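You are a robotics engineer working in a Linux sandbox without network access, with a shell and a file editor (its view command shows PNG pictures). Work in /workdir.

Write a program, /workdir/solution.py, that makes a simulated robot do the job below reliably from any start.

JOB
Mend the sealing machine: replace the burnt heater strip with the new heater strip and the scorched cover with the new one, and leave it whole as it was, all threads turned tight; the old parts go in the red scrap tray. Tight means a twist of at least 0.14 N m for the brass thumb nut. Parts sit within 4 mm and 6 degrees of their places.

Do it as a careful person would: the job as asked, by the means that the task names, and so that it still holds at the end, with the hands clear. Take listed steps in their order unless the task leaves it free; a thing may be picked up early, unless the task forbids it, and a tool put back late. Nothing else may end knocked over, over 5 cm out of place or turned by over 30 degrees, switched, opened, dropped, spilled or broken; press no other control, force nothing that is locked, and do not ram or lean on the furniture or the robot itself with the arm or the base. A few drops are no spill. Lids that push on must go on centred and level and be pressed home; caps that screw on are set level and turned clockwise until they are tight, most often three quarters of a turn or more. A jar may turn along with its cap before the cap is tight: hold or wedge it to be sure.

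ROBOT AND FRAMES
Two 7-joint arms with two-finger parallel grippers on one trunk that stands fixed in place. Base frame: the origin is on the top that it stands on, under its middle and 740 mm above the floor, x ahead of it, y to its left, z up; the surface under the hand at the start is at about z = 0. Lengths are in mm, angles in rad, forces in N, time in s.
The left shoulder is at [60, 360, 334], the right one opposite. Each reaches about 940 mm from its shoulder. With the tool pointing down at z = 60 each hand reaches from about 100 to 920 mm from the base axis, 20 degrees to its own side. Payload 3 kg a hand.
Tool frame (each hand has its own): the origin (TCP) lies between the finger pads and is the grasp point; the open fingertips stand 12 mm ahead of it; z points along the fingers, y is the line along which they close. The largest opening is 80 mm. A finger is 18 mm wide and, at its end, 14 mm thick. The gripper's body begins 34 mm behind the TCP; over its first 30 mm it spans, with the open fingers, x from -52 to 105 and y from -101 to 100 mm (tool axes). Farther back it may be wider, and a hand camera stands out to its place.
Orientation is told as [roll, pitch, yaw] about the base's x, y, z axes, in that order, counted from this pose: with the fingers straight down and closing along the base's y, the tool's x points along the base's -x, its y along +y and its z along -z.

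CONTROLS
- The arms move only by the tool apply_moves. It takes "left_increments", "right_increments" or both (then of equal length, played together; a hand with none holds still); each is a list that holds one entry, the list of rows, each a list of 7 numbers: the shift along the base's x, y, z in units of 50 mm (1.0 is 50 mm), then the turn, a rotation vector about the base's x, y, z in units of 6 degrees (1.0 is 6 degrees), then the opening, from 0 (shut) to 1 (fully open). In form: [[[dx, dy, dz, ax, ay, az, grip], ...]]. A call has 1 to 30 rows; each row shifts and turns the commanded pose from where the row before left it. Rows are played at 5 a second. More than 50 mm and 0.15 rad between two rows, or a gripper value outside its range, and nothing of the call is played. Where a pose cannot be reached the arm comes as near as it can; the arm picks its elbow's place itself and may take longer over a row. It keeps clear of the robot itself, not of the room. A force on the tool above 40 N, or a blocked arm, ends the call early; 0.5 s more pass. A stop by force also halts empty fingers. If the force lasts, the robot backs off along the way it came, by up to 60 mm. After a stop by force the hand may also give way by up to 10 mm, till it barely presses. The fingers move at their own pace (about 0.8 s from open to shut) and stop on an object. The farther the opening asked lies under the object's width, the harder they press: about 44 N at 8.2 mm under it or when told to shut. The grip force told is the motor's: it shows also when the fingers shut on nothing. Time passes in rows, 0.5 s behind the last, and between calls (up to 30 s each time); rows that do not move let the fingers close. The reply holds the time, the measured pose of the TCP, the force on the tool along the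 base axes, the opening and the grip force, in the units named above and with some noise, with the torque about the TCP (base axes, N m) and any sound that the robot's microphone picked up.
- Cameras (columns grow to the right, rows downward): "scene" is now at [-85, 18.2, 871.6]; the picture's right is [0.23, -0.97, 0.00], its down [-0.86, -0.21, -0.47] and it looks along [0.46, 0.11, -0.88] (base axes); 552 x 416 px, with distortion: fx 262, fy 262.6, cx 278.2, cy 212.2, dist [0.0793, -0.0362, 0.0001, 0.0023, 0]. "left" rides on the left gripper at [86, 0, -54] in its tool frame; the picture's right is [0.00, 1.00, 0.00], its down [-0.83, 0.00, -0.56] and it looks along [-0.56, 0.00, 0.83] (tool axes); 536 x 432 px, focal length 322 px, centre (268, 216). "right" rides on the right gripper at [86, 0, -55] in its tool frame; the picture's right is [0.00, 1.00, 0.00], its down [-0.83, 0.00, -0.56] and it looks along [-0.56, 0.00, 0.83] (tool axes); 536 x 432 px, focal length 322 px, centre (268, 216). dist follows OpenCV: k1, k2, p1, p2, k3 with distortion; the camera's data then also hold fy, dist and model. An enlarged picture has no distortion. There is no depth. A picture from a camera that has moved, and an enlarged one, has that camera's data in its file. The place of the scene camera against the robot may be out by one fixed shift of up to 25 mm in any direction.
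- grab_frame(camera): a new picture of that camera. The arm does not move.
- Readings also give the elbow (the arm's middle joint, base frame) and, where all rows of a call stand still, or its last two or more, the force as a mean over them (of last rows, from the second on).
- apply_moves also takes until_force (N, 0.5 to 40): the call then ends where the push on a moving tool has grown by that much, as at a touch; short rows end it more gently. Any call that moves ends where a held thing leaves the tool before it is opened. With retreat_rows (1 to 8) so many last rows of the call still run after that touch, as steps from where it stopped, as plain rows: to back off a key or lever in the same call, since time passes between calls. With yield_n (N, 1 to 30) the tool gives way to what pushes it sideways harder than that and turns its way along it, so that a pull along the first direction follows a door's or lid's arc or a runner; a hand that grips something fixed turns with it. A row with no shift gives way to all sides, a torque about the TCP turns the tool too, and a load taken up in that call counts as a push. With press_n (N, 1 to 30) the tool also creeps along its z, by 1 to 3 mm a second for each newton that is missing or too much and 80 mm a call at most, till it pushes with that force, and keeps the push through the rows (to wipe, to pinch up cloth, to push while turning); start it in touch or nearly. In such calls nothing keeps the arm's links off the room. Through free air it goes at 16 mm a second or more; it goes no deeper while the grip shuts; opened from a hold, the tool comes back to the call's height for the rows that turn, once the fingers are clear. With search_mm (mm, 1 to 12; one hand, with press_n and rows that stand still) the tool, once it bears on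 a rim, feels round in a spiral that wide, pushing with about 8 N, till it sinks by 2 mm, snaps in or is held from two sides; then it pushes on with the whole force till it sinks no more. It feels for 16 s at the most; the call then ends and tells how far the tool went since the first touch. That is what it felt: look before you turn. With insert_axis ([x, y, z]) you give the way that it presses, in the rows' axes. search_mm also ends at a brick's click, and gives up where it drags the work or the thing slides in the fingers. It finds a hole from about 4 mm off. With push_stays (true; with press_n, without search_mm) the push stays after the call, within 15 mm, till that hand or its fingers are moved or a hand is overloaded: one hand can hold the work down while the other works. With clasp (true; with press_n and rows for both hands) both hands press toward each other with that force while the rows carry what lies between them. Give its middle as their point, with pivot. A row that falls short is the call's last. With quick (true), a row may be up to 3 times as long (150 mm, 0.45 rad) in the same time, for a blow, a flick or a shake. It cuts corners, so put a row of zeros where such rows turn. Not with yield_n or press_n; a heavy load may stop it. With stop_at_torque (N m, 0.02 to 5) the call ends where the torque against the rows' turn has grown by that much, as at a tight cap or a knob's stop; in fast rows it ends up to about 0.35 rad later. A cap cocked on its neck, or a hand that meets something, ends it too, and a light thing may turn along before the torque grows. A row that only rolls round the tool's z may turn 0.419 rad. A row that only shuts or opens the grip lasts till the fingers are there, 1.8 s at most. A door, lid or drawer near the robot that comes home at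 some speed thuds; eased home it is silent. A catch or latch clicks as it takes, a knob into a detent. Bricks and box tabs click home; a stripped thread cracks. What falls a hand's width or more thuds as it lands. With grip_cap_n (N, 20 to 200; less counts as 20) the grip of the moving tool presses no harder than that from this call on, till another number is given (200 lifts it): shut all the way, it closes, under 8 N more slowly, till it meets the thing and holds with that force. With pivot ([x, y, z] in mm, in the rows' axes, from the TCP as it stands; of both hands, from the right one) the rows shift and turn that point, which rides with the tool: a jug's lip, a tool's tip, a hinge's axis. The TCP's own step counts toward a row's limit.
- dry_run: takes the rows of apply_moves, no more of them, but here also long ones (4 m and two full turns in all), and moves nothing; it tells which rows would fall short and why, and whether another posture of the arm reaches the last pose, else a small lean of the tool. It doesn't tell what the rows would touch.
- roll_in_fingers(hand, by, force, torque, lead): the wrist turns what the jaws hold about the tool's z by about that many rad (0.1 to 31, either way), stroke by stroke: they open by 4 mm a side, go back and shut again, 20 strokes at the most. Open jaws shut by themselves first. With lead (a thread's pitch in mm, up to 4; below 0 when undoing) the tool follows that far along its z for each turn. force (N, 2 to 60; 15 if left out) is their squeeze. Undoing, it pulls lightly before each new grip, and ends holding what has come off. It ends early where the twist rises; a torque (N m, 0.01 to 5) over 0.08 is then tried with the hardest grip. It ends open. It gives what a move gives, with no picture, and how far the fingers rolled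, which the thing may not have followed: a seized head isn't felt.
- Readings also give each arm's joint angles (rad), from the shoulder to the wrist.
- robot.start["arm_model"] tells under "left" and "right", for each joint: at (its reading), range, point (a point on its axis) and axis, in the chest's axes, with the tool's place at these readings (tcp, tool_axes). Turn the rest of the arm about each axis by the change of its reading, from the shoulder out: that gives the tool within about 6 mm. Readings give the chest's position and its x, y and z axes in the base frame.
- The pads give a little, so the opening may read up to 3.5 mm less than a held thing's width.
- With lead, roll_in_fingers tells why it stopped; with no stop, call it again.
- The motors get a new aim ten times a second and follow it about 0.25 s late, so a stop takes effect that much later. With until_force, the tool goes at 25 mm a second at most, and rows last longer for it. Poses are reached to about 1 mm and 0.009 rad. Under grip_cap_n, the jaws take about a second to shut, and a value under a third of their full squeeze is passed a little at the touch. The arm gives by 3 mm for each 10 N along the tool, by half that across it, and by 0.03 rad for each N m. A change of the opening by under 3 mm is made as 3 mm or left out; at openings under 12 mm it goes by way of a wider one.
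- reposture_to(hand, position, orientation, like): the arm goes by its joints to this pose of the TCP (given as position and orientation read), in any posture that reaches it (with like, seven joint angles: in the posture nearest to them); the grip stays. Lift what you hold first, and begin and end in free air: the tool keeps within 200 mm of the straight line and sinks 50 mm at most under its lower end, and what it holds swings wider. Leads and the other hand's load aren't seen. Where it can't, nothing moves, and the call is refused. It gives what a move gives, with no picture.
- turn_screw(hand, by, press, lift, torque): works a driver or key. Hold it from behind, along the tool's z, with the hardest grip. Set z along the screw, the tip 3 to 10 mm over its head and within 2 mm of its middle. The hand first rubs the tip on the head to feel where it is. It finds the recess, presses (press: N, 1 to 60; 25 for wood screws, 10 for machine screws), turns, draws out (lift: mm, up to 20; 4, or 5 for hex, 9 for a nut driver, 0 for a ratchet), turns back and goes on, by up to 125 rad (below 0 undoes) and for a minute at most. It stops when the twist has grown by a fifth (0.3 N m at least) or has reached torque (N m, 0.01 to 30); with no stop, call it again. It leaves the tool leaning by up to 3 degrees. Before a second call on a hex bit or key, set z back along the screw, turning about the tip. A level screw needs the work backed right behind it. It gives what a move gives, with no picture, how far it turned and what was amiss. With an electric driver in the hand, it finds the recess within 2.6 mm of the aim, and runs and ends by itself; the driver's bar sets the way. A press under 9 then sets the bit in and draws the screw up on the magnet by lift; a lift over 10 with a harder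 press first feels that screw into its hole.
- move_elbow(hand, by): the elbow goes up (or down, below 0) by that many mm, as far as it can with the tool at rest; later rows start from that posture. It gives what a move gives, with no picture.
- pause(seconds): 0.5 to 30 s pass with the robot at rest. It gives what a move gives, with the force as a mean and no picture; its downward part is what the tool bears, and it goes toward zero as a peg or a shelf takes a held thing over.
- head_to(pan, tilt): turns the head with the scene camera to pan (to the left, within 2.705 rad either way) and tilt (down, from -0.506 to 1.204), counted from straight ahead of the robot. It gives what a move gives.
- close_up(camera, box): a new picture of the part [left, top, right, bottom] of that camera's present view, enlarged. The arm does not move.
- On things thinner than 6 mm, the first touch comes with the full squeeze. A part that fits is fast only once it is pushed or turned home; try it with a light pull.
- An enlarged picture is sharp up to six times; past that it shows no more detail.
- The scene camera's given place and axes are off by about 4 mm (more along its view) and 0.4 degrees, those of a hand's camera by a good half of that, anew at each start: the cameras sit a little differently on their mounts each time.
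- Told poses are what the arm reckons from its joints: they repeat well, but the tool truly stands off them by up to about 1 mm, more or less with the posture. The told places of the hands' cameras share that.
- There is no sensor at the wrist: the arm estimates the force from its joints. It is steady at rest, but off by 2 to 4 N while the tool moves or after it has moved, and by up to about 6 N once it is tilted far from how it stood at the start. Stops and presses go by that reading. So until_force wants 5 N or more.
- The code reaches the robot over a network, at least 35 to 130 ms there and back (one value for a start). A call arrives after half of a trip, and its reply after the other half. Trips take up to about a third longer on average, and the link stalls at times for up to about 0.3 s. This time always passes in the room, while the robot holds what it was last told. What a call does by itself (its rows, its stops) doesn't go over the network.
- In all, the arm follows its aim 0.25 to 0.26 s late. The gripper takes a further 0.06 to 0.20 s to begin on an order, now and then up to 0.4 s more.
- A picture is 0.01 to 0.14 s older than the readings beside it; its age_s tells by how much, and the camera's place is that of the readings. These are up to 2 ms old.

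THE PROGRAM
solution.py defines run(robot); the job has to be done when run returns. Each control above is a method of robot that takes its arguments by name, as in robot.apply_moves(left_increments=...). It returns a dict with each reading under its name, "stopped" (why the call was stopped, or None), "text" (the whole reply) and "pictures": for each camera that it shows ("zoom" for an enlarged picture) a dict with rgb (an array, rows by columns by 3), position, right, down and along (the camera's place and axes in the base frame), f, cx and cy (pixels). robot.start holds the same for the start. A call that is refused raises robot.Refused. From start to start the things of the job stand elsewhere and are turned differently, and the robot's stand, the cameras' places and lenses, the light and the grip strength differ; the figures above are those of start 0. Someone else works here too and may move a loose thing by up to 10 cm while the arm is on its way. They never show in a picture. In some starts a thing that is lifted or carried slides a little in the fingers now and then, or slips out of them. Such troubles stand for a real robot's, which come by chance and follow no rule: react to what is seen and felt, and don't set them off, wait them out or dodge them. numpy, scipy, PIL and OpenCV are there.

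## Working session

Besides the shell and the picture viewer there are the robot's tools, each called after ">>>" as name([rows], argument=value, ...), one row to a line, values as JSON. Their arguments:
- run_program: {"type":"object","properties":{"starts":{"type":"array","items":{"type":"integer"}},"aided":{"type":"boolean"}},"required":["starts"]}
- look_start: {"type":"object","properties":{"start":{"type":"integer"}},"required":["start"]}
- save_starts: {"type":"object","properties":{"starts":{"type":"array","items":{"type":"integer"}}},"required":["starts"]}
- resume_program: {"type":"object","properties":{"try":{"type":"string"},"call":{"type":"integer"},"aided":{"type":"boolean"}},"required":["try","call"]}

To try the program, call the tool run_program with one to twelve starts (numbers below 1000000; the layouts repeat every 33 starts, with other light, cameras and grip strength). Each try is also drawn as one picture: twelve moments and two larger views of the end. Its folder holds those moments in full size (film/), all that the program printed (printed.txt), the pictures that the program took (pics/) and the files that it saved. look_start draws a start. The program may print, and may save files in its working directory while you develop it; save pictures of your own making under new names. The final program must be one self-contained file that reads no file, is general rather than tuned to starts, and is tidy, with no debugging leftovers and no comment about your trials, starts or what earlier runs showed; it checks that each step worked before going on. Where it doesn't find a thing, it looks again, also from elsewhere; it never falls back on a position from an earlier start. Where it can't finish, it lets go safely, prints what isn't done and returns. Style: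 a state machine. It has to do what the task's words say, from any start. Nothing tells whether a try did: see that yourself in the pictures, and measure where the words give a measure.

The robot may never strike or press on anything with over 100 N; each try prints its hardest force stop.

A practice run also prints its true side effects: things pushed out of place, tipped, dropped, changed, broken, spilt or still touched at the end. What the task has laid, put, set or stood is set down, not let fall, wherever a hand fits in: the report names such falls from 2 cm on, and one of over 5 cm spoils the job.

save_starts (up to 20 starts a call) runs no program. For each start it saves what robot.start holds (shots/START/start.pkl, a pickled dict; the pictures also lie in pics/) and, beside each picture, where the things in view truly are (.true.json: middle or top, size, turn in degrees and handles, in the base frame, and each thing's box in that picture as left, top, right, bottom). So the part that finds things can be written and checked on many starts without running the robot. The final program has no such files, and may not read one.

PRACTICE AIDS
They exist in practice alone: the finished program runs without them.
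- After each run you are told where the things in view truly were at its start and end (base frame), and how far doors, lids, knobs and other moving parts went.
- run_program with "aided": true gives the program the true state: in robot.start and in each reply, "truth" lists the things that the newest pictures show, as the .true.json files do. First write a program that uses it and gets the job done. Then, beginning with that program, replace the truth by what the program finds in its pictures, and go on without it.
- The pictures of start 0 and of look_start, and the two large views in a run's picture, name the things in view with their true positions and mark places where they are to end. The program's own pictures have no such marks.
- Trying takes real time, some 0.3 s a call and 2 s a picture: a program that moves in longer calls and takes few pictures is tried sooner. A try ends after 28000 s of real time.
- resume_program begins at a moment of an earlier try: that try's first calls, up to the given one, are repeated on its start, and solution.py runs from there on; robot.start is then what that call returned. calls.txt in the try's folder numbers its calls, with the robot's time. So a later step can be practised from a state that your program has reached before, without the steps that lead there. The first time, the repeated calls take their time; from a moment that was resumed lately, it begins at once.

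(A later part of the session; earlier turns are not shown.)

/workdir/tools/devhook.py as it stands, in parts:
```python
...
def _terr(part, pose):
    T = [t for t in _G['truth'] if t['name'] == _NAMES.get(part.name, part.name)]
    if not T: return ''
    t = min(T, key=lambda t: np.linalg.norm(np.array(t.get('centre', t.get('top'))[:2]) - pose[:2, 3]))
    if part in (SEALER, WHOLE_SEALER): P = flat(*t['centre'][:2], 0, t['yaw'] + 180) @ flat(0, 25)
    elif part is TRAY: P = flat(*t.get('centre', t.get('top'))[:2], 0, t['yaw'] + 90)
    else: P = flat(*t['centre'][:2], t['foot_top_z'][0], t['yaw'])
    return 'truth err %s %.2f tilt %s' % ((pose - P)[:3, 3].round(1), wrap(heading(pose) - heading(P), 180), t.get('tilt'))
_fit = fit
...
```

```bash
cd /workdir/runs; sed -n '/STATE right_nut_on/,/STATE right_nut_tight/p' 028_start30/log.txt | grep -E "fit (-|right nut)|locate|lower|until_force': 6|over_stud" | cut -c1-170 | sed 's/truth err/TE/' | tail -42; grep -E "locate_stud" 028_start30/log.txt | cut -c1-90; echo; grep -B9 -A3 "^  #337" 028_start32/log.txt | cut -c1-170
```

```text
  < locate_stud right nut   -> (208.3 29.1 67.0 | 0.0 0.0 91.39) [0.4s]
  #375 726.9 R apply n25 [208.7, 29.7, 96.7] [71.7  0.1 -0.1] F [0.4, 0.5, 1.0] Tz 0.12 w 19.7 q [ 1.3 -0.  -0.1] {'until_force': 6} stopped in row 7 (right hand): the fo
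    fit right nut pic [56] d (-0.0 -0.0 0.1 | 0.0 -0.0 0.00) s0.87 n61 sp [0.   0.1  0.08] TE [0.7 0.4 0.6] -21.32 tilt 0
  < lower_onto right    -> 10.58 [0.1s]
  < over_stud right nut -> [-18.61 161.39] [0.1s]
    fit right nut pic [57] d (-0.0 0.0 -0.1 | -0.0 -0.0 0.00) s0.83 n60 sp [0.   0.1  0.08] TE [0.2 0.8 0.2] -21.32 tilt 1
    fit right nut pic [57] d (-0.0 0.0 -2.1 | 0.0 -0.0 0.00) s0.83 n60 sp [0.   0.1  0.08] TE [0.2 0.8 0.2] -21.32 tilt 1
    fit right nut pic [57] d (-0.0 0.0 -0.1 | -0.0 -0.0 0.00) s0.83 n60 sp [0.   0.1  0.08] TE [0.2 0.8 0.2] -21.32 tilt 1
    fit right nut pic [57] d (-0.0 0.0 -0.5 | -0.0 -0.0 0.00) s0.30 n16 sp [0.   0.19 0.28] TE [ 0.2  0.8 -3.2] -21.32 tilt 1
    fit right nut pic [57] d (0.0 -0.0 -0.0 | 0.0 0.0 0.00) s0.22 n14 sp [0.   0.19 0.25] TE [ 0.2  0.8 -5.7] -21.32 tilt 1
    fit right nut pic [57] d (-0.0 0.1 -1.1 | -0.0 -0.0 0.00) s0.35 n25 sp [0.   0.14 0.17] TE [ 0.2  0.9 -9.8] -21.32 tilt 1
    fit right nut pic [59] d (-0.0 0.0 -0.0 | -0.0 -0.0 0.00) s0.89 n66 sp [0.   0.1  0.07] TE [0.4 0.3 0.9] -21.62 tilt 0
    fit - pic [58, 60] d (0.6 -1.0 -0.2 | 0.0 -0.0 0.00) s0.71 n56 sp [0.03 0.03 0.07] 
  < locate_stud right nut   -> (208.4 29.3 67.0 | 0.0 0.0 91.45) [0.3s]
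  #393 743.8 R apply n25 [208.5, 29.8, 96.6] [71.8  0.   0.2] F [-0.2, 0.2, 1.0] Tz 0.04 w 19.7 q [ 1.2  0.  -0. ] {'until_force': 6} stopped in row 7 (right hand): the f
    fit right nut pic [61] d (-0.0 -0.0 0.1 | 0.0 -0.0 0.00) s0.88 n63 sp [0.   0.1  0.08] TE [0.4 0.6 0.5] -21.21 tilt 0
  < lower_onto right    -> 10.47 [0.1s]
  < over_stud right nut -> [-18.55 161.45] [0.1s]
    fit right nut pic [62] d (-0.0 0.0 -0.1 | 0.0 -0.0 0.00) s0.89 n65 sp [0.   0.1  0.08] TE [0.6 0.4 0.5] -21.60 tilt 0
    fit right nut pic [64] d (0.0 0.0 0.0 | -0.0 0.0 0.00) s0.90 n66 sp [0.   0.1  0.07] TE [0.6 0.3 0.6] -20.79 tilt 0
    fit - pic [63, 65] d (-0.2 0.4 -0.2 | 0.0 -0.0 0.00) s0.77 n59 sp [0.02 0.02 0.07] 
  < locate_stud right nut   -> (207.1 28.2 67.0 | 0.0 0.0 91.45) [0.3s]
  #413 763.9 R apply n25 [207.4, 30.1, 96.5] [71.3  0.1 -0. ] F [0.7, 0.0, 1.0] Tz 0.0 w 19.7 q [ 1.1  0.1 -0. ] {'until_force': 6} stopped in row 8 (right hand): the for
    fit right nut pic [66] d (-0.0 -0.0 0.0 | 0.0 -0.0 0.00) s0.88 n62 sp [0.   0.1  0.07] TE [ 0.3 -0.2  0.4] -21.72 tilt 0
  < lower_onto right    -> 10.36 [0.1s]
  < over_stud right nut -> [-18.55 161.45] [0.1s]
    fit right nut pic [67] d (-0.0 0.0 -0.0 | 0.0 -0.0 0.00) s0.83 n61 sp [0.   0.1  0.08] TE [0.1 0.  0. ] -21.32 tilt 0
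    fit right nut pic [67] d (-0.0 0.0 -2.0 | 0.0 -0.0 0.00) s0.83 n61 sp [0.   0.1  0.08] TE [0.1 0.  0. ] -21.32 tilt 0
    fit right nut pic [67] d (-0.0 0.0 -0.0 | 0.0 -0.0 0.00) s0.83 n61 sp [0.   0.1  0.08] TE [0.1 0.  0. ] -21.32 tilt 0
    fit right nut pic [67] d (0.0 -0.0 -0.1 | 0.0 0.0 -0.00) s0.36 n20 sp [0.   0.18 0.21] TE [ 0.1  0.  -3. ] -21.32 tilt 0
    fit right nut pic [67] d (-0.0 0.0 -0.2 | 0.0 0.0 -0.00) s0.28 n17 sp [0.   0.18 0.22] TE [ 0.1  0.  -6.1] -21.32 tilt 0
    fit right nut pic [67] d (-0.0 0.0 -1.0 | -0.0 -0.0 0.00) s0.39 n27 sp [0.   0.15 0.17] TE [  0.1   0.  -10. ] -21.32 tilt 0
    fit right nut pic [69] d (-0.0 0.0 -0.0 | -0.0 0.0 0.00) s0.85 n66 sp [0.   0.1  0.07] TE [0.4 0.4 0.4] -21.39 tilt 0
    fit right nut pic [69] d (-0.0 0.0 -2.0 | -0.0 0.0 0.00) s0.85 n66 sp [0.   0.1  0.07] TE [0.4 0.4 0.4] -21.39 tilt 0
    fit right nut pic [69] d (-0.0 0.0 -0.0 | -0.0 0.0 0.00) s0.85 n66 sp [0.   0.1  0.07] TE [0.4 0.4 0.4] -21.39 tilt 0
    fit right nut pic [69] d (0.0 0.0 -0.2 | -0.0 0.0 -0.00) s0.36 n23 sp [0.   0.17 0.25] TE [ 0.4  0.3 -2.8] -21.39 tilt 0
    fit right nut pic [69] d (-0.0 -0.0 -0.2 | 0.0 -0.0 0.00) s0.34 n21 sp [0.   0.18 0.18] TE [ 0.5  0.4 -5.8] -21.39 tilt 0
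    fit right nut pic [69] d (-0.0 0.0 -0.9 | 0.0 -0.0 0.00) s0.35 n27 sp [0.   0.14 0.16] TE [ 0.4  0.4 -9.5] -21.39 tilt 0
    fit - pic [68, 70] d (-0.1 0.3 0.2 | 0.0 -0.0 0.00) s0.80 n58 sp [0.03 0.02 0.07] 
  < locate_stud right nut   -> (207.3 28.2 67.0 | 0.0 0.0 91.45) [0.4s]
  #429 781.3 R apply n26 [207.3, 27.9, 86.4] [71.6  0.1  0. ] F [0.2, 0.9, 1.9] Tz 0.09 w 19.7 q [1.1 0.1 0. ] {'until_force': 6} stopped in row 22 (right hand): the forc
  < lower_onto right    -> 0.2 [0.0s]
  < locate_stud right nut    -> (207.5 27.9 67.4 | 0.0 0.0 91.39) [0.3s]
  < locate_stud left nut    -> (201.2 283.7 67.4 | 0.0 0.0 91.31) [0.3s]
  < locate_stud left nut   -> (201.0 284.0 67.0 | 0.0 0.0 91.34) [0.6s]
  < locate_stud left nut    -> (200.6 284.0 67.4 | 0.0 0.0 91.53) [0.4s]
  < locate_stud right nut   -> (208.3 29.1 67.0 | 0.0 0.0 91.39) [0.4s]
  < locate_stud right nut   -> (208.4 29.3 67.0 | 0.0 0.0 91.45) [0.3s]
  < locate_stud right nut   -> (207.1 28.2 67.0 | 0.0 0.0 91.45) [0.3s]
  < locate_stud right nut   -> (207.3 28.2 67.0 | 0.0 0.0 91.45) [0.4s]
  < locate_stud right nut    -> (207.0 26.9 67.6 | 0.0 0.0 91.34) [0.4s]

  #328 612.9 R apply n4 [195.6, -69.4, 86.0] [160.2   0.2   0. ] F [-1.2, -0.4, -0.3] Tz 0.01 w 28.7 q [ 0.9  0.3 -1.7]   
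  #329 617.9 R apply n20 [195.3, -69.8, 86.0] [159.7  -0.1  -0.2] F [-0.1, -0.4, -0.6] Tz 0.11 w 29.0 q [ 0.8  0.3 -1.7]   
  #330 622.8 R apply n20 [195.7, -69.2, 85.7] [160.1   0.1   0. ] F [-0.6, -0.2, -2.8] Tz 0.09 w 29.0 q [ 0.8  0.4 -1.7]   
  #331 627.8 R apply n20 [195.2, -69.6, 85.0] [160.    0.1   0.1] F [-0.7, -0.5, -1.5] Tz 0.0 w 28.7 q [ 0.8  0.4 -1.7]   
  #332 633.0 R apply n20 [195.2, -69.9, 84.7] [159.8  -0.1  -0.2] F [-1.3, 0.5, 0.3] Tz -0.03 w 28.7 q [ 0.8  0.4 -1.7]   
  #333 637.9 R apply n20 [195.7, -69.4, 83.9] [159.8   0.   -0.4] F [-2.0, -0.9, -0.5] Tz 0.04 w 29.0 q [ 0.7  0.4 -1.7]   
  #334 642.9 R apply n20 [195.7, -69.8, 83.6] [159.9   0.   -0.4] F [0.2, 1.2, 0.2] Tz 0.11 w 29.0 q [ 0.7  0.4 -1.7]   
  #335 647.9 R apply n20 [195.8, -69.3, 83.4] [159.7   0.    0.1] F [0.4, 0.5, -1.3] Tz 0.0 w 28.7 q [ 0.7  0.4 -1.7]   
  #336 652.8 R apply n20 [196.3, -69.6, 83.2] [160.    0.1   0. ] F [-0.9, 0.6, -1.6] Tz 0.01 w 29.0 q [ 0.7  0.5 -1.7]   
  #337 653.8 R apply n20 [195.4, -71.2, 83.0] [159.9   0.    0.1] F [-1.6, 0.8, -1.7] Tz 0.09 w 19.8 q [ 0.7  0.5 -1.7]  stopped in row 1 (right hand): the force on the t
  #338 655.0 R apply n2 [195.4, -71.2, 82.9] [159.9   0.    0.2] F [-1.0, 0.4, -1.5] Tz 0.06 w 29.0 q [ 0.7  0.5 -1.7]   
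PRINT right_nut_on: the hand was stopped while turning the right nut.
== STATE right_nut_on call 338 t 655.0
```

View /workdir/pics/m.png

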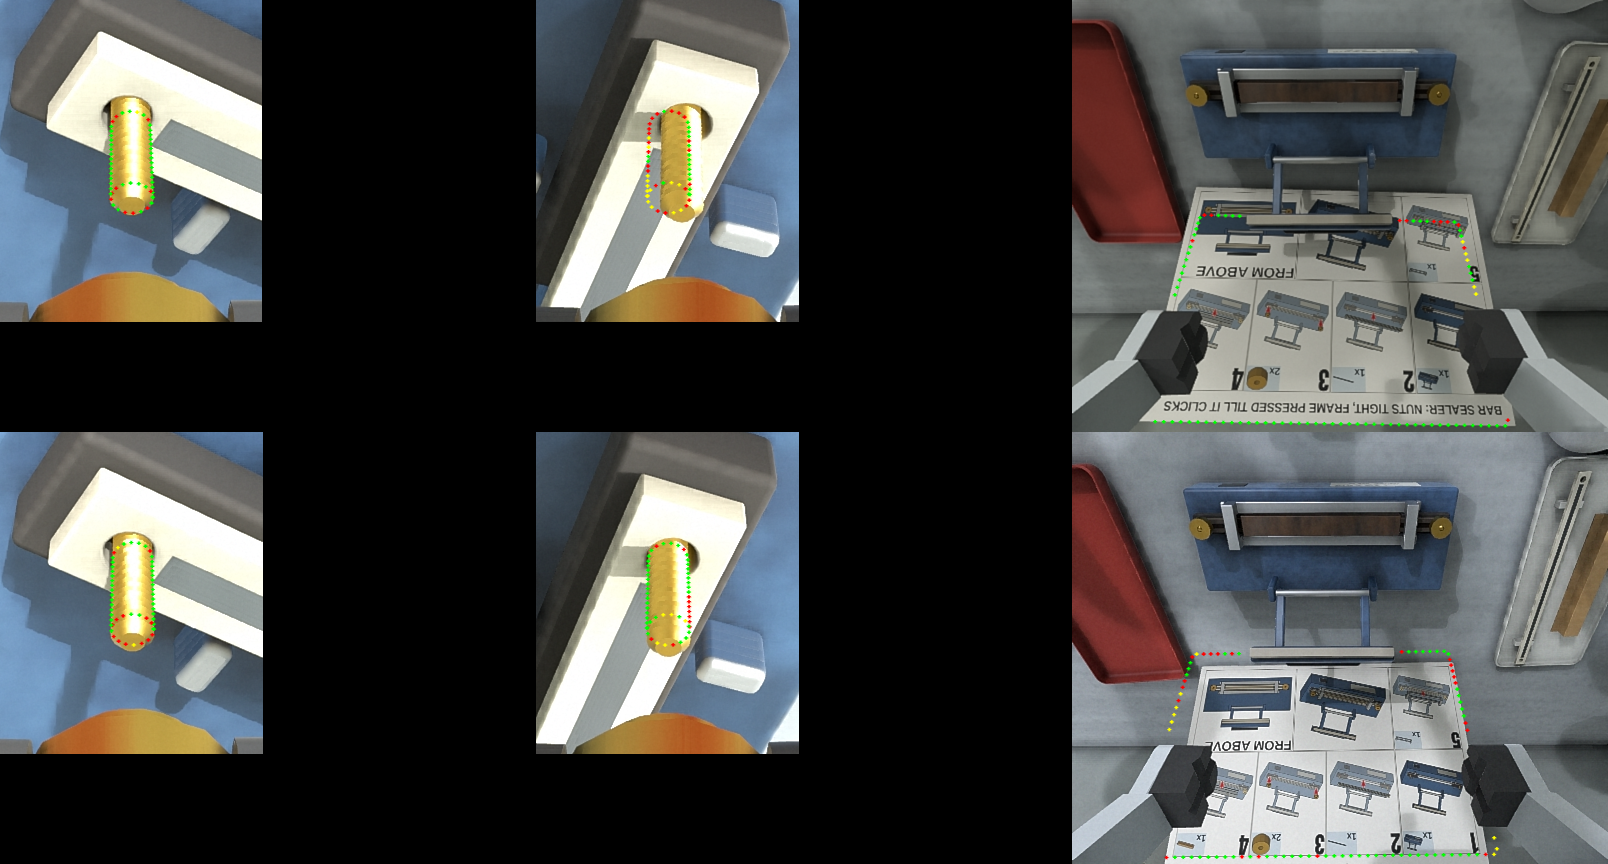

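View /workdir/pics/m.png

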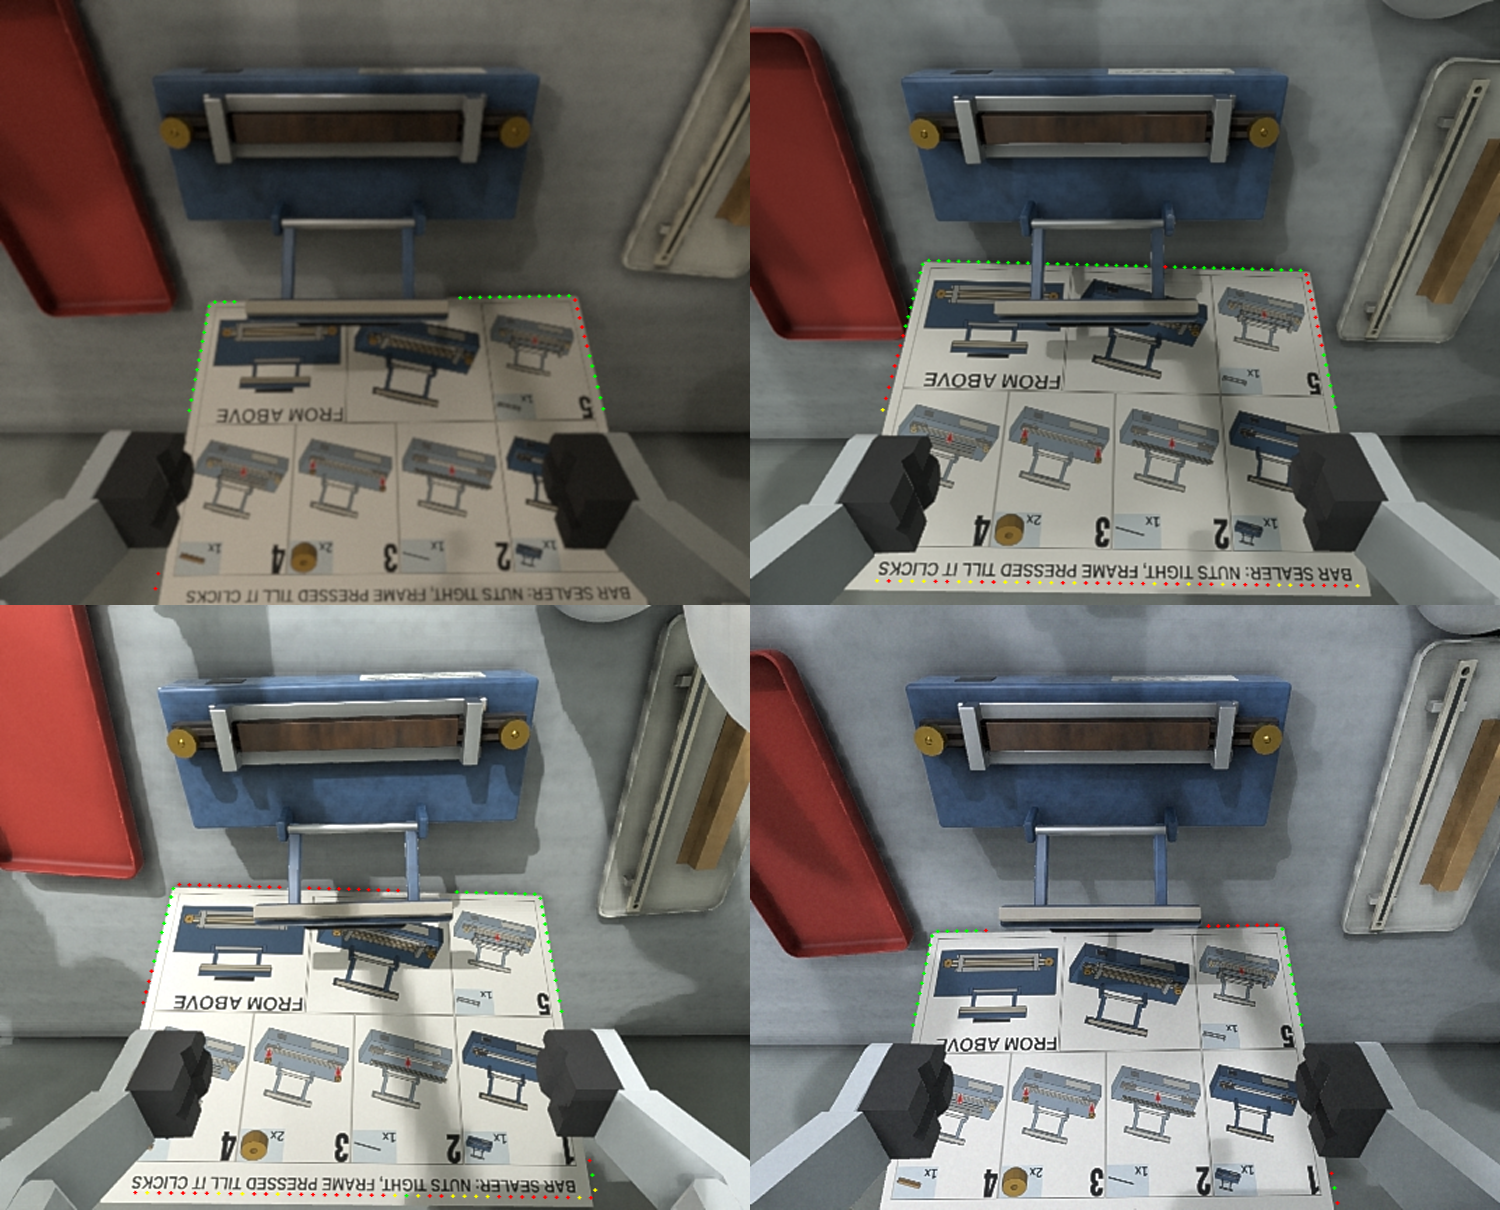

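```bash
cd /workdir; ls; ls src tools; wc -l src/*
```

```text
bak
pics
runs
shots
solution.py
src
start0
tools
src:
a_geometry.py
b_things.py
c_vision.py
d_hand.py
e_room.py
f_looking.py
g_handling.py
h_job.py

tools:
an.py
build.py
bundle.py
cal.pkl
cal2.pkl
col.py
devhook.py
dv.py
e1.py
e10.py
e11.py
e12.py
e13.py
e14.py
e15.py
e16.py
e2.py
e3.py
e4.py
e5.py
e6.py
e7.py
e8.py
e9.py
edges.py
fing.py
fing2.py
geo1.py
geo2.py
geo3.py
geo4.py
layouts.py
lg.sh
lib.py
meas.py
mk.sh
model0.py
mont.py
off.py
ortho.py
refit.py
routes.py
sh.py
short.py
show.py
sub.py
t1.py
t_cache.py
t_hold.py
t_plan.py
t_reach.py
t_search.py
t_show.py
t_spot.py
tab.py
x_drop.py
x_leaf.py
  141 src/a_geometry.py
  123 src/b_things.py
  237 src/c_vision.py
  179 src/d_hand.py
  156 src/e_room.py
  141 src/f_looking.py
  135 src/g_handling.py
  446 src/h_job.py
 1558 total
```

```bash
cd /workdir; cat src/a_geometry.py src/b_things.py
```

```text
"""Mend the bar sealer: exchange its heater strip and its cover, and put the old ones in the scrap tray.

Lengths are in mm. A pose is a 4 x 4 matrix. Every part has its origin in the middle of its underside and its x along
its length. The sealer's origin is on the table under the middle of the jaw, and its hinge lies toward its -y.
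"""
import itertools
import re
from collections import Counter, namedtuple

import cv2
import numpy as np
from scipy.fft import fft2, ifft2, next_fast_len
from scipy.ndimage import gaussian_filter1d, maximum_filter, maximum_filter1d
from scipy.spatial import ConvexHull
from scipy.spatial.transform import Rotation

# ------------------------------------------------------------------------------------------------------------ poses

FINGERS_DOWN = np.diag([-1.0, 1.0, -1.0])
inv = np.linalg.inv


def rigid(turn=np.eye(3), place=(0, 0, 0)):
    pose = np.eye(4)
    pose[:3, :3], pose[:3, 3] = turn, place
    return pose


def flat(x=0.0, y=0.0, z=0.0, yaw=0.0):
    """A level pose, turned by yaw degrees."""
    return rigid(Rotation.from_euler("z", yaw, degrees=True).as_matrix(), (x, y, z))


def nudge(step):
    """The pose for a shift (three lengths) and a turn (a rotation vector in degrees)."""
    return rigid(Rotation.from_rotvec(step[3:], degrees=True).as_matrix(), step[:3])


def tool_at(x=0.0, y=0.0, z=0.0, yaw=0.0, lean=0.0):
    """A tool pose with the fingers down; a lean tips them toward the camera's side, so it looks more steeply down."""
    return rigid(Rotation.from_euler("ZY", [yaw, lean], degrees=True).as_matrix() @ FINGERS_DOWN, (x, y, z))


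def moved(pose, points):
    return np.asarray(points, float) @ pose[:3, :3].T + pose[:3, 3]


def raised(pose, by):
    return flat(z=by) @ pose


def backed(pose, by):
    """A tool pose drawn back along its own axis."""
    return pose @ flat(z=-by)


def pitched(degrees):
    return nudge([0, 0, 0, 0, degrees, 0])


def level(pose, height):
    return flat(*pose[:2, 3], height, heading(pose))


def heading(pose):
    return np.degrees(np.arctan2(pose[1, 0], pose[0, 0]))


def tilt(pose):
    return np.degrees(np.arccos(min(pose[2, 2], 1)))


def wrap(angle, period=360):
    return (angle + period / 2) % period - period / 2


def turn_between(start, end):
    return Rotation.from_matrix(end[:3, :3] @ start[:3, :3].T).as_rotvec()


def distance(one, other):
    """How far apart two poses are, seen from above."""
    return np.linalg.norm(one[:2, 3] - other[:2, 3])


def unit(vectors):
    return vectors / np.maximum(np.linalg.norm(vectors, axis=-1, keepdims=True), 1e-9)


# ----------------------------------------------------------------------------------------------------------- shapes

Edge = namedtuple("Edge", "start end face other_face radius")


class Solid:
    """A convex piece of a thing. It hides what lies behind it, and its edges are looked for in the pictures."""

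    def __init__(self, corners, edges=(), opaque=True):
        self.corners, self.edges = np.array(corners, float), list(edges)
        self.planes = np.unique(ConvexHull(self.corners).equations.round(6), axis=0) if opaque else None

    def placed(self, pose):
        edges = [Edge(*moved(pose, edge[:2]), *moved(rigid(pose[:3, :3]), edge[2:4]), edge.radius)
                 for edge in self.edges]
        return Solid(moved(pose, self.corners), edges, self.planes is not None)


def prism(outline, low, high, radius=0.0, edges="all"):
    """An upright prism on an anticlockwise outline. With no height it is a mark on a surface."""
    outline, up = np.array(outline, float), np.array([0.0, 0.0, 1.0])
    foot, top = (np.c_[outline, np.full(len(outline), z)] for z in (low, high))
    sides = unit(np.cross(np.roll(top, -1, 0) - top, up))
    found = []
    for i in range(len(outline) if edges else 0):
        j = (i + 1) % len(outline)
        found.append(Edge(top[i], top[j], up, sides[i], radius))
        if edges == "all" and high > low:
            found += [Edge(foot[i], foot[j], -up, sides[i], radius), Edge(foot[j], top[j], sides[i], sides[j], radius)]
    return Solid(np.r_[foot, top], found, high > low)


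def box(x, y, z, **style):
    (x0, x1), (y0, y1) = sorted(x), sorted(y)
    return prism([(x0, y0), (x1, y0), (x1, y1), (x0, y1)], *z, **style)


def drum(x, y, across, z, **style):
    angles = np.linspace(0, 2 * np.pi, 16, endpoint=False)
    return prism(np.c_[np.cos(angles), np.sin(angles)] * across / 1.987 + (x, y), *z, **style)


def block(x, y, z):
    return Solid(list(itertools.product(x, y, z)))


def both(half):
    return -half, half


def corners_of(solids):
    return np.concatenate([solid.corners for solid in solids])
# ----------------------------------------------------------------------------------------------------------- things

SIDES = (-1, 1)
STUD_AT, STUD_TOP, DECK, TRAY_FLOOR, RESTS = 128.0, 81.5, 52.0, 6.0, 18.0
SURFACES = (0.0, TRAY_FLOOR, RESTS, 22.0, DECK, 62.0, 67.0)
THREAD_PITCH, THREAD_LENGTH = 0.8, 5.0

# Where the fingers take a part: along it toward the camera, above its underside, the tool's lean, the opening
# before, the opening that is read once they hold it, and how high the sides are that they hold.
Hold = namedtuple("Hold", "along height lean opening width side")
# solids give the edges; face is the half length, half width and height of a patch with the thing's own colour, and
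# tint is that colour against the table's, as log(red / green) and log(blue / green).
Shape = namedtuple("Shape", "solids face tint grain hold")


class Part:
    def __init__(self, name, shape, seat=None):
        self.name, self.kind, self.seat = name, name.split()[-1], seat
        self.assume(shape)

    def assume(self, shape):
        """Take on a shape. A nut has two, since it may stand or lie on its side."""
        self.shape, self.round = shape, shape is STANDING_NUT
        self.solids, self.face, self.tint, self.grain, self.hold = shape
        corners = corners_of(self.solids)
        self.bulk = block(*zip(corners.min(0), corners.max(0)))
        self.length = np.ptp(corners[:, 0])


def rounded_outline(half_length, half_width, corner):
    return [(sx * (half_length - corner) + corner * np.cos(a), sy * (half_width - corner) + corner * np.sin(a))
            for k, (sx, sy) in enumerate([(1, 1), (-1, 1), (-1, -1), (1, -1)])
            for a in np.linspace(k, k + 1, 4) * np.pi / 2]


def strip_shape(lean):
    solids = [box(both(136), both(7), (0, 5)), box(both(123), both(2.5), (5, 5))]
    solids += [drum(s * STUD_AT, 0, 6.6, (5, 5)) for s in SIDES]
    return Shape(solids, (120, 7, 5), None, 1.4, Hold(lean + 5, 7.5, lean, 28, 13.0, 5))


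def cover_shape(tint, lean):
    solids = [box(both(86), both(10.5), (2, 18)), box(both(86), both(21), (0, 2))]
    return Shape(solids, (86, 10.5, 18), tint, 1.8, Hold(12, 18.5, lean, 38, 20.3, 18))


def frame_shape():
    solids = [box(both(102), (s * 12.4, s * 23), (0, 8), radius=0.6) for s in SIDES]
    solids += [box((s * 90, s * 102), both(23), (18, 24), radius=0.6, edges="top") for s in SIDES]
    solids += [box((s * 90, s * 102), (t * 12.4, t * 23), (8, 18), edges=None) for s in SIDES for t in SIDES]
    return Shape(solids, None, None, 1.5, Hold(15, 13.5, 0, 64, 45.4, 8))


def sealer_shape(parts=()):
    solids = [box(both(150), (-85, 35), (1.8, DECK), radius=4.1), box(both(88), both(6.1), (DECK, 62))]
    for s in SIDES:
        solids += [box((s * 88, s * 141), both(10.5), (DECK, 62), radius=1), drum(s * STUD_AT, 0, 5, (62, 80)),
                   box((s * 56.3, s * 64), (-63.4, -82.5), (DECK, 88), radius=2)]
        solids += [box((s * 103.5, s * 108), (t * 13.6, t * 23), (DECK, 62), radius=1.3) for t in SIDES]
    solids += [solid.placed(part.seat) for part in parts for solid in part.solids]
    return Shape(solids, None, (-0.22, 0.25), 2.6, None)


BRASS = (0.25, -0.84)
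STANDING_NUT = Shape([drum(0, 0, 21.7, (0, 14)), drum(0, 0, 5.2, (14, 14))], (8, 8, 14), BRASS, 1.2,
                     Hold(0, 14, 0, 31, 20.2, 14))
LYING_NUT = Shape([STANDING_NUT.solids[0].placed(flat(-7, 0, 10) @ pitched(90))], (6, 6, 21), BRASS, 1.2,
                  Hold(0, 14, 30, 34, 20.2, 15))

SEALER = Part("sealer", sealer_shape())
TRAY = Part("scrap tray", Shape([prism(rounded_outline(154.5, 74.5, 16), 0, 22, edges="top")], (150, 70, 22),
                                (0.94, -0.12), 2.6, None))
FRAME = Part("clip frame", frame_shape(), flat(z=54))
OLD_COVER = Part("scorched cover", cover_shape((0.24, -0.19), 22), flat(z=DECK))
NEW_COVER = Part("new cover", cover_shape((0.24, -0.37), 30), flat(z=DECK))
OLD_STRIP = Part("burnt strip", strip_shape(22), flat(z=62))
NEW_STRIP = Part("new strip", strip_shape(30), flat(z=62))
RIGHT_NUT = Part("right nut", STANDING_NUT, flat(-STUD_AT, 0, 67))
LEFT_NUT = Part("left nut", STANDING_NUT, flat(STUD_AT, 0, 67))
NUTS, STRIPS, SCRAP = (RIGHT_NUT, LEFT_NUT), (OLD_STRIP, NEW_STRIP), (OLD_COVER, OLD_STRIP)
AS_FOUND = (FRAME, OLD_COVER, OLD_STRIP, *NUTS)
WHOLE_SEALER = Part("whole sealer", sealer_shape(AS_FOUND))
NUT_RESTS = (flat(-130, -56, DECK, -90), flat(-84, -40, DECK, -90))
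TRAY_WALLS = [block(both(154.5), (s * 70, s * 74.5), (0, 22)) for s in SIDES]
TRAY_WALLS += [block((s * 150, s * 154.5), both(74.5), (0, 22)) for s in SIDES]

# The sealer's raised arm.
SEALER_ARM = [Solid([(s * x, -73 - run + side, 82 + run + side) for x in (43.5, 55) for run in (0, 62)
                     for side in both(5.5)]) for s in SIDES]
SEALER_ARM += [block(both(56), (-77, -69), (78, 86)), block(both(82), (-152, -111), (124, 162))]
# The face of the leaflet, the room that it is given, and all the room behind the sealer that it may stand in.
LEAFLET = [box(both(210), (-303, 0), (-1, 0), edges="top").placed(nudge([0, 95, 0, -63.5, 0, 0]))]
LEAFLET_ROOM = Solid([(x, y, z) for x in both(222) for y, z in ((108, 0), (-32, 280), (-55, 280), (-108, 0))])
BEHIND_SEALER = Solid([(x, y, z) for x in (-255, 285) for y, z in ((-150, 0), (-235, 280), (-450, 280), (-450, 0))])
# The walls behind and beside the table, the head's pole and the arms' feet, in the base frame.
FIXTURES = [block((640, 900), both(900), (0, 1200)), block(both(900), (690, 900), (0, 1200))]
FIXTURES += [drum(0, 0, 100, (0, 900), edges=None), *(drum(60, s * 360, 170, (0, 440), edges=None) for s in SIDES)]

# How far the table reaches to the right of the robot and of the sealer; its top, the height of what lies on it, and
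# that of all that may stand on it.
TABLE_RIGHT = (420.0, 530.0)
TABLE, LOW_THINGS, ALL_THINGS = (block(both(1500), both(1500), (-100, top)) for top in (0, 24, 280))

# The hand, in the tool's frame.
PAD_LINES = [((8.69, 9.48, 9.48), (9.09, 9.40, -4.93)), ((7.98, 8.06, -6.09), (-5.95, 8.05, -6.07)),
             ((-7.43, 0.99, -6.27), (-7.36, 7.28, -6.47)), ((8.00, 2.48, 9.98), (8.25, 12.92, 10.15)),
             ((9.02, 14.26, 8.38), (9.00, 14.33, -4.57)), ((9.39, 1.00, -6.00), (9.72, 7.99, -6.24))]
HAND_BODY = [block(both(21), both(101), (-100, -36)), block((-52, -21), both(18), (-84, -47)),
             block((21, 111), both(20), (-90, -52)), drum(0, 0, 120, (-270, -100), edges=None)]


def pad_lines(opening):
    """The lines on the finger pads by which a hand's camera finds its own place."""
    ends = [(np.array(line) + (0, opening / 2, 0)) * (1, s, 1) for line in PAD_LINES for s in SIDES]
    return [Solid([], [Edge(a, b, np.array([1.0, 0, 0]), np.zeros(3), 0.0) for a, b in ends], opaque=False)]


def fingers(opening):
    half = opening / 2
    tips = [block(both(9), (s * half, s * (half + 14.3)), (-6.3, 12)) for s in SIDES]
    links = [Solid([(x, s * (half + y), z) for x in both(9.5)
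                    for y, z in ((8, -6), (16, -5), (32, -22), (32, -36), (14, -36))]) for s in SIDES]
    return tips + links
```

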